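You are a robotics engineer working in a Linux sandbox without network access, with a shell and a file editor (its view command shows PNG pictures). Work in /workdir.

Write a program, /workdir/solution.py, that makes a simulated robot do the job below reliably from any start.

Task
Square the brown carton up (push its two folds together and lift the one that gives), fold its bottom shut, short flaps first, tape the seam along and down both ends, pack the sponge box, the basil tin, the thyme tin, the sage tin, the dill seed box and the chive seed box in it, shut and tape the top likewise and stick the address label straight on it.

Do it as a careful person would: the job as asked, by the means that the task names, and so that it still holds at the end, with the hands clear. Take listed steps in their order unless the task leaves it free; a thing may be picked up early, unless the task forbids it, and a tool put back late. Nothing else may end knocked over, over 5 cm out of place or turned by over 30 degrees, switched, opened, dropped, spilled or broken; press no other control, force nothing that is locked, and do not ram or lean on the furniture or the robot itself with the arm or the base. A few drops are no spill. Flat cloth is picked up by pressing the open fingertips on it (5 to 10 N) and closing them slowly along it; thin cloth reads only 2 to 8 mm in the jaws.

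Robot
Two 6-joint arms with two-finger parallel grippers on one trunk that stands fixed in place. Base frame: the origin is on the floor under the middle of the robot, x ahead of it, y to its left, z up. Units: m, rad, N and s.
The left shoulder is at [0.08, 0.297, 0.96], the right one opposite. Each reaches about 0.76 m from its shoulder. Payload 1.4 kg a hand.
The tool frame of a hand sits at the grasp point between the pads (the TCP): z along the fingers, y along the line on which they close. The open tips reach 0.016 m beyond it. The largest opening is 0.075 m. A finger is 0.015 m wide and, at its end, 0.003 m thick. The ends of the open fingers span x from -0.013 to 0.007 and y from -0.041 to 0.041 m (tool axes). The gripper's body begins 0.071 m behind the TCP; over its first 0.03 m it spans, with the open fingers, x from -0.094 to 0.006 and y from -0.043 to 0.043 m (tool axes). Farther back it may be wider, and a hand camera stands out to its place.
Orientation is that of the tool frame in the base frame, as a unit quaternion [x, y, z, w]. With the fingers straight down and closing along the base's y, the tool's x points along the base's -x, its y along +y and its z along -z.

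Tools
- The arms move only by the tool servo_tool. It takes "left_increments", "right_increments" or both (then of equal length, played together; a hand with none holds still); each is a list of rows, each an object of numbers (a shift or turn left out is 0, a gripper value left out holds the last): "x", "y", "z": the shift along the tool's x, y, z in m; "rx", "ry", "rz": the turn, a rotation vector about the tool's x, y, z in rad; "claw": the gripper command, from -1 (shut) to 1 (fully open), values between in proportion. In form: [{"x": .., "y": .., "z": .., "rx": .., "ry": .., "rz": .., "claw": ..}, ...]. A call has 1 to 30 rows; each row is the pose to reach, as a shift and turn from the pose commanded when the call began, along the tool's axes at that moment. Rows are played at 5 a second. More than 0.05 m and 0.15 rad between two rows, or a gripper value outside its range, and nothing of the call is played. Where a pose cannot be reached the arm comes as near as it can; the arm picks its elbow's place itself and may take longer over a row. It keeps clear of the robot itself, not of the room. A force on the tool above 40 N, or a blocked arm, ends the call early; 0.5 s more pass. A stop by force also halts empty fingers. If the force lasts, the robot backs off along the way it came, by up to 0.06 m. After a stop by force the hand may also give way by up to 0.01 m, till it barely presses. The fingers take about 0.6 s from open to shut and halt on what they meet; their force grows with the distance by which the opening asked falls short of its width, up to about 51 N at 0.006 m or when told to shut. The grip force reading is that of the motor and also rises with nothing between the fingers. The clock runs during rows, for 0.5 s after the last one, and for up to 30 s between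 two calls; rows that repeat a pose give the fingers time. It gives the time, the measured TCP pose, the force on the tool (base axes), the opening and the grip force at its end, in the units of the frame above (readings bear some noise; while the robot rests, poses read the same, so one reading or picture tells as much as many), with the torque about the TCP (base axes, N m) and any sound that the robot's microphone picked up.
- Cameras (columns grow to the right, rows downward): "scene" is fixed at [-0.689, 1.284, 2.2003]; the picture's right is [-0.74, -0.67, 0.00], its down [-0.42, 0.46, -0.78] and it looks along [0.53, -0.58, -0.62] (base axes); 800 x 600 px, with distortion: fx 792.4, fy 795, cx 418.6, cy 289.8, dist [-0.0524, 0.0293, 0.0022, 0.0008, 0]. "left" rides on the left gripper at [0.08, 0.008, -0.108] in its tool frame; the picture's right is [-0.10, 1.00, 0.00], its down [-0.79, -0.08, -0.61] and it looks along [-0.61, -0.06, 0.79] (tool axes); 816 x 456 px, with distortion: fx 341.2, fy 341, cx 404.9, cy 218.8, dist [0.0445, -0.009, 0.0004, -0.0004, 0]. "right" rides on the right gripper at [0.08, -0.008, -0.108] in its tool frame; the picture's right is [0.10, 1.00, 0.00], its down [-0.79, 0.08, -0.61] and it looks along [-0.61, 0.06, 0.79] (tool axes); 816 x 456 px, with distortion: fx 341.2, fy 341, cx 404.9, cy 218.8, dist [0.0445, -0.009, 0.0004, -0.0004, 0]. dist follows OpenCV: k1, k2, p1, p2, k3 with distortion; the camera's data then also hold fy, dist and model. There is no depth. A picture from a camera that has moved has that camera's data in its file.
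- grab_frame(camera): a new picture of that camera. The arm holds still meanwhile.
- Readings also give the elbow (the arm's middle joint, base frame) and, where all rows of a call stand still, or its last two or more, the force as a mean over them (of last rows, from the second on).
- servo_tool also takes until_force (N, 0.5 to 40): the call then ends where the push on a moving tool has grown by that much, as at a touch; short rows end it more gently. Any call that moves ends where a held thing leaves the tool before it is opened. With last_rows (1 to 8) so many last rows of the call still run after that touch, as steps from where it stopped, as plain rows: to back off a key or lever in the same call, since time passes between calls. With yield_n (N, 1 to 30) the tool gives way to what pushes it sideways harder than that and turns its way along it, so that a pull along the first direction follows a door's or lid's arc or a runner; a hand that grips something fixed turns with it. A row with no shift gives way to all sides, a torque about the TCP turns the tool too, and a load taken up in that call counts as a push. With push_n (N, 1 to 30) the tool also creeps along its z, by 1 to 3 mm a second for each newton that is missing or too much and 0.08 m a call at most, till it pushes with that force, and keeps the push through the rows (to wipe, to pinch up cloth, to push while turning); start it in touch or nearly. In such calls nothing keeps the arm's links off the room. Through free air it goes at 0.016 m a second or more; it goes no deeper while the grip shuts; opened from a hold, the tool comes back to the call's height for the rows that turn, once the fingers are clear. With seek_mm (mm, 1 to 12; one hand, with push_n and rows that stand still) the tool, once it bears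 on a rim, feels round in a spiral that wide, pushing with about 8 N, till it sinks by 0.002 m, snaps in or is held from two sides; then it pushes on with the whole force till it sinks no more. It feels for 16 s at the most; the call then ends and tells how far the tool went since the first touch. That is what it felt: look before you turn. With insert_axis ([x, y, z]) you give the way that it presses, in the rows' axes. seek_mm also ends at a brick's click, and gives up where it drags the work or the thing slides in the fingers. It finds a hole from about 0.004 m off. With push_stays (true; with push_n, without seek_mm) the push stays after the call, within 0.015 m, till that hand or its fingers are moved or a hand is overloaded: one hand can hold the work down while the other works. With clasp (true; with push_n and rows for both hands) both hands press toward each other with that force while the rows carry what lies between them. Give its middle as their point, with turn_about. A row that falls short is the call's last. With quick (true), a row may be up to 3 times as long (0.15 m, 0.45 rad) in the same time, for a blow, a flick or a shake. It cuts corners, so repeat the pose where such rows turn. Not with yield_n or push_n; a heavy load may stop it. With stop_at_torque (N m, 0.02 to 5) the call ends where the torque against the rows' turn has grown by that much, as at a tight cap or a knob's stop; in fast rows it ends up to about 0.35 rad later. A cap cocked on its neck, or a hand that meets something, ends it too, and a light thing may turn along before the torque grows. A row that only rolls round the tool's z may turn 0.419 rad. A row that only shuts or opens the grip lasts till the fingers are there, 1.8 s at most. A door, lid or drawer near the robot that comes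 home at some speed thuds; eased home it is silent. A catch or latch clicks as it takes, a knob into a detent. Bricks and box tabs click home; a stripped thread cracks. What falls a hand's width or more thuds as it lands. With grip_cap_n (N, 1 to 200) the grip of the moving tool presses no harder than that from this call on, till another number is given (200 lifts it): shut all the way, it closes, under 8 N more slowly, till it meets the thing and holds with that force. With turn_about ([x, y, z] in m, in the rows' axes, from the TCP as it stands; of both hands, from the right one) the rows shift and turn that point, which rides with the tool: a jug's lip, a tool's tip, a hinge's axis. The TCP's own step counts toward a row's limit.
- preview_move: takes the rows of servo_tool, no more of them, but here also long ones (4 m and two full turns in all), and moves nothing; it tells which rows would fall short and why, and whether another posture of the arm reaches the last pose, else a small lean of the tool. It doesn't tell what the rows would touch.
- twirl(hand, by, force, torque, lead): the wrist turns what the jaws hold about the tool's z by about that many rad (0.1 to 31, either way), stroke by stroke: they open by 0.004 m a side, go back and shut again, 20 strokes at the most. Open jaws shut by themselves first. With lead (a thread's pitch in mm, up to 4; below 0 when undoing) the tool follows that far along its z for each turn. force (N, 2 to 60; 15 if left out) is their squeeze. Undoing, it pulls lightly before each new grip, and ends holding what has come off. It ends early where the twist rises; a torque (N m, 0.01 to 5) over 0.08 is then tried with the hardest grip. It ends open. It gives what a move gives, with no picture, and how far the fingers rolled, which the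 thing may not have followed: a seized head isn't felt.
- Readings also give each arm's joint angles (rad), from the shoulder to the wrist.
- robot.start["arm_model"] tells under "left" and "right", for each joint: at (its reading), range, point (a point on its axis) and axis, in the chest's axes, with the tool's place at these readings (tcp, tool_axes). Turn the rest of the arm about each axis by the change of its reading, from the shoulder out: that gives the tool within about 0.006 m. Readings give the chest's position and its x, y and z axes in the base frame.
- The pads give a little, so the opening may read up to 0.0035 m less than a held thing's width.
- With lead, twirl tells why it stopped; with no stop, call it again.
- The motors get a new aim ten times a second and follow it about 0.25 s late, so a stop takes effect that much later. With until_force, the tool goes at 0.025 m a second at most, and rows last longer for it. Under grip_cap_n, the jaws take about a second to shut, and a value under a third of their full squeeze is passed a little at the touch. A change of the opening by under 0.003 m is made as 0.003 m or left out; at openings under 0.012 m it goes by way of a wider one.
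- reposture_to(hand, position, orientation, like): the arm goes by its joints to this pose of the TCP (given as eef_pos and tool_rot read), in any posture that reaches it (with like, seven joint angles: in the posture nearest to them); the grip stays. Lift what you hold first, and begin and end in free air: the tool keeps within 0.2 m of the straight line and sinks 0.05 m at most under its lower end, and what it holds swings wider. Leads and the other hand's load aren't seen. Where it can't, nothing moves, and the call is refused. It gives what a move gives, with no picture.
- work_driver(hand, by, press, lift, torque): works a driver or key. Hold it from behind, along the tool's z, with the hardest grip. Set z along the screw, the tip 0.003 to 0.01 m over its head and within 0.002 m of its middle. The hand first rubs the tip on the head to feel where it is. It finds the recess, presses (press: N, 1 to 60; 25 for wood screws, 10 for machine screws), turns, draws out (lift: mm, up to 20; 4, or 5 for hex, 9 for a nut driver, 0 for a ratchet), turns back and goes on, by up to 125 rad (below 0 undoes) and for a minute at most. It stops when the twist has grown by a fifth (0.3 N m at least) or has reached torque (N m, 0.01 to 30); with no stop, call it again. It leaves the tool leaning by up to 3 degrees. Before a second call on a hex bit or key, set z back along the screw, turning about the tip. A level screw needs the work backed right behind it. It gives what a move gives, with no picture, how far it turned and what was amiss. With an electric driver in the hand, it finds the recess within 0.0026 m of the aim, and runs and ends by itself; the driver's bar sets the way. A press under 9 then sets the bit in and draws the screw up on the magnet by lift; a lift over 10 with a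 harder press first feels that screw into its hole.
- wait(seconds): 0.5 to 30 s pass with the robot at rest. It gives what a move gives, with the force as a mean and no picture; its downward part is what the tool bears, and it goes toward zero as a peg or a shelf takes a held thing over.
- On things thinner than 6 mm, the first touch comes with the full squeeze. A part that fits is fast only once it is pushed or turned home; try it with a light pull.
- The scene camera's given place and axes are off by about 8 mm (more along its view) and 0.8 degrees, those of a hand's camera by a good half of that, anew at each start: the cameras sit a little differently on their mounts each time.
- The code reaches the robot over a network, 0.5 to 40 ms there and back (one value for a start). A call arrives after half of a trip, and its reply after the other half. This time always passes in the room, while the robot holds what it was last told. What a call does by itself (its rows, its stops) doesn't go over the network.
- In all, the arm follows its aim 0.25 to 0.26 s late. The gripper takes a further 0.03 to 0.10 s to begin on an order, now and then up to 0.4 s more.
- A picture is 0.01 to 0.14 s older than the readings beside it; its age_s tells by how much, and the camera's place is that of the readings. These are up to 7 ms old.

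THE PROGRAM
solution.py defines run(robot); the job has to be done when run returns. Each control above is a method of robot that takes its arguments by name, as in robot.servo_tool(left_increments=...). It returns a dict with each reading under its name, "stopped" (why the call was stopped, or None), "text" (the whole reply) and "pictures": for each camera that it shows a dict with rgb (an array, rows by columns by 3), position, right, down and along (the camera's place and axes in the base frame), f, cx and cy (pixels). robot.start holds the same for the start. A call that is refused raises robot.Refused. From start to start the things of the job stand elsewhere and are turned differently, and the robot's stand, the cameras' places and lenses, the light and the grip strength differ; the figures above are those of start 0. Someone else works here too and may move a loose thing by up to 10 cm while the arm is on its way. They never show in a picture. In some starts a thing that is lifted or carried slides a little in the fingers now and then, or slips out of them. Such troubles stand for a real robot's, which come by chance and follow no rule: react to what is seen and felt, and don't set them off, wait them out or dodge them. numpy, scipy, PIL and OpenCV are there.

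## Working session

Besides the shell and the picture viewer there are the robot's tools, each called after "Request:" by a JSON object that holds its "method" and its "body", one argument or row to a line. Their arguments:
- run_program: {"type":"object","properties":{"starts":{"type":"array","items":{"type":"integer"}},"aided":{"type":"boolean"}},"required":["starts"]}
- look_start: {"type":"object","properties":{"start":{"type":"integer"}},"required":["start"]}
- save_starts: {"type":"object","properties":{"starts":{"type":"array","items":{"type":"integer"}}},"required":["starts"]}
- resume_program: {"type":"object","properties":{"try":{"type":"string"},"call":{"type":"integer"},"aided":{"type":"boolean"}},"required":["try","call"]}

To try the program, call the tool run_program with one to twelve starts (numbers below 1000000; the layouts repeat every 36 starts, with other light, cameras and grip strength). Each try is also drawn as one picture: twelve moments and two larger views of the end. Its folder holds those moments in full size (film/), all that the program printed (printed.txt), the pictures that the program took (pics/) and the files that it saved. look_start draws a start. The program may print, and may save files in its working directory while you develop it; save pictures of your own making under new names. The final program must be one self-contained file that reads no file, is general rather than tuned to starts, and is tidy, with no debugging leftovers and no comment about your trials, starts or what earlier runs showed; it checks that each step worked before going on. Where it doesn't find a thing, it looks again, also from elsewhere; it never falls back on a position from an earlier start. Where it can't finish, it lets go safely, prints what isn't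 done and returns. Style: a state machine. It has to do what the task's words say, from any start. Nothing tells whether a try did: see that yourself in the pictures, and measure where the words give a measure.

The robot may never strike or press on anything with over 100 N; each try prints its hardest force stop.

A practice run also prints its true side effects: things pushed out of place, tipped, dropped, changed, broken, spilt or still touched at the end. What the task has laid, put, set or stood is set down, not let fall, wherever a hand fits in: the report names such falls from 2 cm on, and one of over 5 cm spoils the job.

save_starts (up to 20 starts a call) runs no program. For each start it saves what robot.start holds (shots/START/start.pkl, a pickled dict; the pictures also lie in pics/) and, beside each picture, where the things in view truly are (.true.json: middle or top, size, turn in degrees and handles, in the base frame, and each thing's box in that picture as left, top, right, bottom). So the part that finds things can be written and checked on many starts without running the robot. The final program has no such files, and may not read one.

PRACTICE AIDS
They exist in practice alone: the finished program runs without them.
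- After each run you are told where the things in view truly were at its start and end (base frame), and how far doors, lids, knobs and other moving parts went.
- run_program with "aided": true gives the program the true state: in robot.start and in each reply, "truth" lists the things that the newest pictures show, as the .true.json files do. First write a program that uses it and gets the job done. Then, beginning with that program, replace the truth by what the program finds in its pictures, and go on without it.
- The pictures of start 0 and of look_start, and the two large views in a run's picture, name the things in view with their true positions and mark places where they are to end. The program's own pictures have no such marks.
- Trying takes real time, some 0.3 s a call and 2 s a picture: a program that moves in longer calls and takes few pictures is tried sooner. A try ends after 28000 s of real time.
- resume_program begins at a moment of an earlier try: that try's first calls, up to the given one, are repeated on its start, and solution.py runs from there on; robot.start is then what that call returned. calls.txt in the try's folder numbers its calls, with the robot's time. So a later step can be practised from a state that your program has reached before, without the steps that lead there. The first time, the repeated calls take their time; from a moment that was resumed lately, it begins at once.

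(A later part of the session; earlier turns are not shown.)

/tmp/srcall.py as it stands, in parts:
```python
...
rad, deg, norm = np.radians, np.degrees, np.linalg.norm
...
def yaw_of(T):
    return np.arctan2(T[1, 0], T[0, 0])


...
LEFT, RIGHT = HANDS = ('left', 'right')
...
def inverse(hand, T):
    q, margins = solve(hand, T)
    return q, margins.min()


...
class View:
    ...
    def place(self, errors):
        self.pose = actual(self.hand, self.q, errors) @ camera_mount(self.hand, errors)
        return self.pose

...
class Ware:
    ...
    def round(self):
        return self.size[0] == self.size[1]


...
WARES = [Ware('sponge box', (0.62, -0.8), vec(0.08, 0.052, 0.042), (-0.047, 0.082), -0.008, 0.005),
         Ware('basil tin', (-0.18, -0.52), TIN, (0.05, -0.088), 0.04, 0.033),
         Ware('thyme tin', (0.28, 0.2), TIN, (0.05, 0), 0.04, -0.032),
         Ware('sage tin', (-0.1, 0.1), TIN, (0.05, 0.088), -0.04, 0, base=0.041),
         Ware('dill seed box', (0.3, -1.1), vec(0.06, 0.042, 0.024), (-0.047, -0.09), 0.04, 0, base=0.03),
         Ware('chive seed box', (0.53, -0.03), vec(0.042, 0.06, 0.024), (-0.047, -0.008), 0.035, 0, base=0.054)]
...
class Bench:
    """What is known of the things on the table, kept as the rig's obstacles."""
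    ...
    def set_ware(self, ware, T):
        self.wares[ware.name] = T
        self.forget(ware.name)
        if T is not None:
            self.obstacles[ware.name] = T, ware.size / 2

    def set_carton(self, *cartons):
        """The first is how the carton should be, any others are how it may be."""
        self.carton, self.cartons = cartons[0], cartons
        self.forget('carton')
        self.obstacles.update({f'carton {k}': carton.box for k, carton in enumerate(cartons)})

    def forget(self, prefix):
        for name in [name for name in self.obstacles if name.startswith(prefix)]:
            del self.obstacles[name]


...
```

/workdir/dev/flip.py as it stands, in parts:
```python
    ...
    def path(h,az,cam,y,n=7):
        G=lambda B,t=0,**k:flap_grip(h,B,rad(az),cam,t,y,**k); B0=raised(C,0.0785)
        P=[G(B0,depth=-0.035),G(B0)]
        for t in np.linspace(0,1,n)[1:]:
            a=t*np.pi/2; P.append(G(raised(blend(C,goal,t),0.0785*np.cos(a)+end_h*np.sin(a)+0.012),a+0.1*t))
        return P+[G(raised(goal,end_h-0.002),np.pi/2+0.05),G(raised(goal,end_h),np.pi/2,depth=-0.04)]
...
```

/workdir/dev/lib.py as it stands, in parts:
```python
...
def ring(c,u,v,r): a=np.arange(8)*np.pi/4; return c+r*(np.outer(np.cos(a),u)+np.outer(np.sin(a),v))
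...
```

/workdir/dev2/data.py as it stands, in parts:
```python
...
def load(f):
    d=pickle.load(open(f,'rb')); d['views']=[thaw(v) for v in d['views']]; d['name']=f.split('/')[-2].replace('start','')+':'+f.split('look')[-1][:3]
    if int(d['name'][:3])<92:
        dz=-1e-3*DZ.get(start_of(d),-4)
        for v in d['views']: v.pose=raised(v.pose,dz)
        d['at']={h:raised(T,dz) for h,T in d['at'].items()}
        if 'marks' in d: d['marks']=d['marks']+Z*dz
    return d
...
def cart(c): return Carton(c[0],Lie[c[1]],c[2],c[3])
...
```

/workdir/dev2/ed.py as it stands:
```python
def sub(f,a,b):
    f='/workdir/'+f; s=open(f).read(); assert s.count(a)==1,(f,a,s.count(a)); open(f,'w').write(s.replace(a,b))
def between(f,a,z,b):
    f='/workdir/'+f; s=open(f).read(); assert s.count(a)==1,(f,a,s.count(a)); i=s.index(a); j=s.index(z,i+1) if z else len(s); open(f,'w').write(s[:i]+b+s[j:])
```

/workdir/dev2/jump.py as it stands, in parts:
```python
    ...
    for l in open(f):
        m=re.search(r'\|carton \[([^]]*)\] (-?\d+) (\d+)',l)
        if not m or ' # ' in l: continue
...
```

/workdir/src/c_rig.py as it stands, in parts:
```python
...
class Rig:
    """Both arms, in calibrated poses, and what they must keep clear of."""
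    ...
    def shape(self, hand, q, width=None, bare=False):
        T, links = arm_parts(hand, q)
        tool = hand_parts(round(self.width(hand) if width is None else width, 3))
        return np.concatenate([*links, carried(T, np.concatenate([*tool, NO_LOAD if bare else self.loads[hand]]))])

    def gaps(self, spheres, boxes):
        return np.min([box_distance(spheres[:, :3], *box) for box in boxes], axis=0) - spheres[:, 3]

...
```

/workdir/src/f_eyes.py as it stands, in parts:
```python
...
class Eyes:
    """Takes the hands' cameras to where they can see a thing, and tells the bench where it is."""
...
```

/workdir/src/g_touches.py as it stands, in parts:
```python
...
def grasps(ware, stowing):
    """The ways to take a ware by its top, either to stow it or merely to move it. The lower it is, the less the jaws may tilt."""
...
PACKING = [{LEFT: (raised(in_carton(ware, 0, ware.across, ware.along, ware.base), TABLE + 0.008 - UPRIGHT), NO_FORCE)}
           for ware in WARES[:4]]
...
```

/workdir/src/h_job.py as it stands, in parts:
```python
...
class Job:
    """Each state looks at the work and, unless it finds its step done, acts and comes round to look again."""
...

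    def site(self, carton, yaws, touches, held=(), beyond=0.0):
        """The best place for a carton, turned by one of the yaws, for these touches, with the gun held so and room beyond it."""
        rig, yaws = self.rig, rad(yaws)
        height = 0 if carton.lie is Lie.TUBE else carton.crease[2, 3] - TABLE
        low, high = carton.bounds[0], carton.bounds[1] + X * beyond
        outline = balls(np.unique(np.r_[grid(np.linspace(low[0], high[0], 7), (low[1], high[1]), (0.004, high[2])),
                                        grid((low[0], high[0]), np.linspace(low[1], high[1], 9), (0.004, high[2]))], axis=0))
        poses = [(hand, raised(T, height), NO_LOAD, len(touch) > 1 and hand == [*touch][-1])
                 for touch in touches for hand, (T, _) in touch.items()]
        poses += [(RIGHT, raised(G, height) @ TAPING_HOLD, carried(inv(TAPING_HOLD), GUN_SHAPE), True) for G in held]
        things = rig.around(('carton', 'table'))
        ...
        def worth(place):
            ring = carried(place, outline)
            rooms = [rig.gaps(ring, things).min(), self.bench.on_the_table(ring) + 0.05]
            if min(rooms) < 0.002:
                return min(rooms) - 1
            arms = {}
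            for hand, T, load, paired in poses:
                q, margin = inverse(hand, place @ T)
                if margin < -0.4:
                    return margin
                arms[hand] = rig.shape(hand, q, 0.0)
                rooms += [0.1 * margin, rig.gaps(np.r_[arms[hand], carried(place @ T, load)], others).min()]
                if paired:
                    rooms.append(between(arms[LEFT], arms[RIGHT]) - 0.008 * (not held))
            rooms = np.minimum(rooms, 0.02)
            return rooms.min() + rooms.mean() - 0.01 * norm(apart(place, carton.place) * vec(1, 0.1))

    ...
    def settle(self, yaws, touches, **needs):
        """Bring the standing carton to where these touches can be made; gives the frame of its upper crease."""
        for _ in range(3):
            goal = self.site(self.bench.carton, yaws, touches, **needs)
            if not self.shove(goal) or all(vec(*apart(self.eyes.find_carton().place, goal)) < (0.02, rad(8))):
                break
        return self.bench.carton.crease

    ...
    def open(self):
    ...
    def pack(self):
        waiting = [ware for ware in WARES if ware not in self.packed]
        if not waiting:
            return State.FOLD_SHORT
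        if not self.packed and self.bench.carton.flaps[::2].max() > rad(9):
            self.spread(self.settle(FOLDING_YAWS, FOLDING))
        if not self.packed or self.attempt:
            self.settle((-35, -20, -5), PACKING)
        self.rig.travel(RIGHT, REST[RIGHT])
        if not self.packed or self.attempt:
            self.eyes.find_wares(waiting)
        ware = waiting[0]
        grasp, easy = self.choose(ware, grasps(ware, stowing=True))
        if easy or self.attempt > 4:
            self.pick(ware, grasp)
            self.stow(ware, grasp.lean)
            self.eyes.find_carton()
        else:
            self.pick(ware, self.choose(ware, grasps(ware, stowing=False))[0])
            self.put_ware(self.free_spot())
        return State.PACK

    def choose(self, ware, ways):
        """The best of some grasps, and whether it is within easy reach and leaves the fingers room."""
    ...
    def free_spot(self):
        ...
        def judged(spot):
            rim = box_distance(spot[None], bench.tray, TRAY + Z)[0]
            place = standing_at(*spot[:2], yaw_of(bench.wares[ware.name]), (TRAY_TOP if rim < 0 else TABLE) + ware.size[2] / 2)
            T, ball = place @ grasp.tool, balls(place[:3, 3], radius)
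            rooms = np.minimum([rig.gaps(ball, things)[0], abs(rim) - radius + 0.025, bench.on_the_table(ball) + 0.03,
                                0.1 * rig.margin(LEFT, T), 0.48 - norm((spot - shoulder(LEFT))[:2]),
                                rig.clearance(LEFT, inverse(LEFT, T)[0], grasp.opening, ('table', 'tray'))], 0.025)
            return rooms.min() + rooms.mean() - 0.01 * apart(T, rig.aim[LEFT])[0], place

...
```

```bash
cd /workdir; cat > /tmp/e3.py <<'EOF'
from data import *
class R: start=dict(left_eef_pos=[.3,.25,1.02],left_tool_rot=[0,1,0,0],right_eef_pos=[.3,-.25,1.02],right_tool_rot=[0,1,0,0],left_gripper_width=.075,right_gripper_width=.075)
for f in sorted(glob.glob('/workdir/runs/1[01]*/marks3.pkl')):
    ms=[m for m in pickle.load(open(f,'rb')) if m['tag']=='PACK' and m['packed']==1]
    if not ms or int(f.split('/')[-2][:3])<105: continue
    m=ms[0]; g=Rig(R); b=Bench(g); job=Job(g,b,Eyes(g,b)); g.errors=m['rig']['errors']; g.obstacles.update(m['obstacles']); b.__dict__.update(m['bench']); b.set_ware(WARES[0],b.wares['sponge box']); o=[]; t0=time.time(); c=cart(m['cartons'][0]); b.set_carton(c)
    for w in WARES:
        gr,easy=job.choose(w,grasps(w,True)); T=b.wares[w.name]@gr.tool; sp=g.shape(LEFT,inverse(LEFT,T)[0],gr.opening)
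        d={n:g.gaps(sp,[x]).min() for n,x in g.obstacles.items() if not n.startswith(('table','tray',w.name))}; n=min(d,key=d.get)
        o.append(f"{w.name[:3]} {n[:4]} {d[n]*1e3:.0f}"); b.forget(w.name)
    print(f.split('/')[-2],c.place[:2,3].round(3),round(deg(yaw_of(c.place))),'tray',b.tray[:2,3].round(3),round(deg(yaw_of(b.tray))),' | '.join(o))
EOF
dev2/py /tmp/e3.py
```

```text
105_start10 [0.353 0.032] -19 tray [0.48  0.362] -18 spo thym 28 | bas cart 18 | thy sage 14 | sag stan 54 | dil chiv 21 | chi stan 77
107_start13 [0.352 0.029] -6 tray [0.42 0.36] 172 spo chiv 27 | bas chiv 15 | thy sage 19 | sag chiv 37 | dil chiv 21 | chi stan 72
107_start14 [0.384 0.059] -5 tray [0.459 0.458] -76 spo thym 29 | bas chiv 15 | thy chiv 27 | sag stan 45 | dil chiv 17 | chi stan 55
107_start15 [0.375 0.011] -9 tray [0.492 0.264] -174 spo cart 16 | bas dill 25 | thy sage 18 | sag cart 12 | dil chiv 21 | chi stan 63
107_start17 [0.368 0.053] -6 tray [0.436 0.352] 116 spo thym 19 | bas chiv 15 | thy chiv 26 | sag chiv 35 | dil chiv 20 | chi stan 65
107_start3 [0.447 0.11 ] -24 tray [0.545 0.368] 177 spo cart 22 | bas thym 31 | thy sage 18 | sag cart 17 | dil chiv 14 | chi cart 53
108_start16 [0.371 0.05 ] -5 tray [0.466 0.376] 80 spo thym 27 | bas chiv 15 | thy sage 22 | sag chiv 58 | dil chiv 19 | chi stan 63
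108_start18 [0.35  0.026] -5 tray [0.471 0.313] -12 spo thym 26 | bas thym 15 | thy sage 10 | sag chiv 34 | dil chiv 22 | chi cart 81
108_start19 [0.346 0.036] -10 tray [0.427 0.32 ] 96 spo cart 16 | bas thym 18 | thy chiv 26 | sag chiv 35 | dil chiv 20 | chi stan 70
108_start3 [0.451 0.102] -20 tray [0.545 0.368] 177 spo chiv 27 | bas thym 31 | thy sage 19 | sag cart 12 | dil chiv 15 | chi stan 56
108_start9 [0.431 0.061] -4 tray [0.498 0.315] -1 spo chiv 9 | bas cart 9 | thy cart 18 | sag chiv 37 | dil cart -4 | chi cart 30
112_start11 [0.41 0.11] -5 tray [0.478 0.361] -93 spo thym 18 | bas chiv 14 | thy cart 25 | sag cart 33 | dil chiv 19 | chi stan 58
112_start12 [0.362 0.044] -6 tray [0.516 0.37 ] -89 spo thym 19 | bas chiv 15 | thy chiv 27 | sag post 26 | dil chiv 18 | chi stan 58
112_start37 [0.364 0.044] -4 tray [0.462 0.32 ] 86 spo cart 24 | bas thym 14 | thy chiv 26 | sag chiv 36 | dil chiv 17 | chi cart 53
112_start39 [0.45  0.104] -19 tray [0.545 0.368] 177 spo chiv 27 | bas thym 31 | thy sage 19 | sag cart 11 | dil chiv 13 | chi stan 56
112_start7 [0.351 0.031] -6 tray [0.404 0.409] -103 spo chiv 29 | bas chiv 12 | thy chiv 23 | sag stan 65 | dil chiv 18 | chi stan 71
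```

```bash
cd /workdir; python3 - <<'EOF'
import sys; sys.path.insert(0,'dev2')
from ed import *
sub('src/h_job.py','''    def site(self, carton, yaws, touches, held=(), beyond=0.0):
        """The best place for a carton, turned by one of the yaws, for these touches, with the gun held so and room beyond it."""
''','''    def site(self, carton, yaws, touches, held=(), beyond=0.0, wares=()):
        """The best place for a carton, turned by one of the yaws, for these touches.

        There is to be room for the gun held so, room beyond the carton, and room for a hand over these wares."""
''')
sub('src/h_job.py','''            arms = {}
            for hand, T, load, paired in poses:''','''            rooms += [norm(ring[:, :2] - self.bench.wares[ware.name][:2, 3], axis=1).min() - 0.055 for ware in wares]
            arms = {}
            for hand, T, load, paired in poses:''')
sub('src/h_job.py','''self.settle((-35, -20, -5), PACKING)''','''self.settle((-35, -20, -5), PACKING, wares=waiting)''')
sub('src/h_job.py','''rooms = np.minimum([rig.gaps(ball, things)[0], abs''','''rooms = np.minimum([rig.gaps(ball, things)[0] - 0.015, abs''')
EOF
for r in 112_start11 112_start39 112_start7 112_start12 112_start37; do echo $r; grep -E "swing:225[89]|swing:2260" runs/$r/log.txt | sed -E 's/\|(gun|label) \[[^]]*\] -?[0-9]+ [0-9]+//g; s/\|carton //; s/w0//g; s/, /,/g; s/ (l|r|f|b)(B|W|T)-?[0-9]+//g' | tail -n +2 | grep -v ":2260" | cut -c1-150; done
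```

```text
112_start11
876.9 swing:2259 [0.358,-0.015,0.947] -87 134  l[370,97,939]F[-6,8,-2] r[378,-127,937]F[-5,-8,-1]
916.5 swing:2258 [0.431,-0.01,0.895] -88 180  l[380,96,825]F[-5,12,3] r[386,-126,823]F[-3,-13,5]
920.2 swing:2259 [0.444,-0.011,0.901] -88 153  l[381,97,882]F[-6,8,0] r[391,-126,881]F[-5,-7,0]
958.4 swing:2258 [0.453,-0.01,0.895] -89 180  l[405,97,825]F[-5,14,4] r[406,-124,824]F[-2,-13,5]
962.2 swing:2259 [0.471,-0.011,0.895] -90 142  l[405,98,882]F[-5,8,0] r[411,-125,882]F[-5,-8,0]
997.9 swing:2258 [0.459,-0.009,0.895] -91 180  l[414,99,825]F[-5,13,4] r[409,-123,824]F[-2,-14,8]
1001.7 swing:2259 [0.492,-0.012,0.908] -91 140  l[414,98,882]F[-5,7,0] r[410,-125,881]F[-5,-6,-1]
112_start39
938.3 swing:2259 [0.377,-0.014,0.949] -87 139  l[391,99,940]F[-5,7,-1] r[396,-126,939]F[-5,-7,-1]
974.7 swing:2258 [0.447,-0.013,0.895] -88 180  l[398,95,825]F[-4,11,2] r[405,-129,823]F[-2,-11,1]
978.5 swing:2259 [0.463,-0.012,0.899] -88 148  l[400,97,882]F[-6,8,-1] r[408,-127,883]F[-5,-7,-1]
1014.1 swing:2258 [0.473,-0.011,0.895] -88 180  l[425,97,826]F[-4,12,3] r[432,-126,825]F[0,-11,5]
1017.8 swing:2259 [0.506,-0.009,0.908] -88 138  l[425,97,883]F[-5,7,0] r[433,-127,884]F[-6,-7,0]
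112_start7
869.8 swing:2259 [0.356,-0.013,0.95] -88 139  l[371,99,939]F[-6,7,-1] r[377,-125,938]F[-5,-7,-1]
906.1 swing:2258 [0.425,-0.013,0.895] -89 180   l[378,95,825]F[-3,13,5] r[384,-129,822]F[1,-12,4]
909.8 swing:2259 [0.448,-0.014,0.89] -89 136  l[381,95,883]F[-2,7,1] r[387,-128,882]F[-4,-8,0]
112_start12
956.2 swing:2259 [0.358,-0.014,0.951] -88 143  l[373,98,939]F[-5,6,-1] r[379,-126,937]F[-5,-7,-1]
992.5 swing:2258 [0.428,-0.012,0.895] -88 180  l[382,95,824]F[-3,12,3] r[386,-128,822]F[1,-10,2]
996.3 swing:2259 [0.462,-0.014,0.899] -90 134  l[381,95,883]F[-5,6,-2] r[390,-129,882]F[-2,-7,0]
112_start37
836.5 swing:2259 [0.357,-0.011,0.949] -88 139  l[371,100,938]F[-5,8,-1] r[378,-125,938]F[-5,-8,-1]
873.0 swing:2258 [0.429,-0.011,0.895] -90 180  l[383,98,824]F[-4,12,4] r[384,-126,822]F[-2,-13,4]
876.8 swing:2259 [0.451,-0.01,0.906] -89 146  l[383,99,880]F[-6,6,-1] r[388,-126,882]F[-5,-7,-1]
```

```bash
cd /workdir && ls && wc src/*.py && ls runs | tail -15
```

```text
dev
dev2
old
pics
runs
shots
solution.py
src
start0
   137    432   3176 src/a_geometry.py
   142    942   6369 src/b_arms.py
   261   1487  12806 src/c_rig.py
   210   1454  11535 src/d_sight.py
   169    881   6864 src/e_things.py
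   360   2516  19387 src/e_zmodels.py
   227   1462  12569 src/f_eyes.py
   237   1873  12733 src/g_touches.py
   708   3632  35568 src/h_job.py
  2451  14679 121007 total
107_start17
107_start3
108_start16
108_start18
108_start19
108_start3
108_start9
109_start9
110_start9
111_start9
112_start11
112_start12
112_start37
112_start39
112_start7
```

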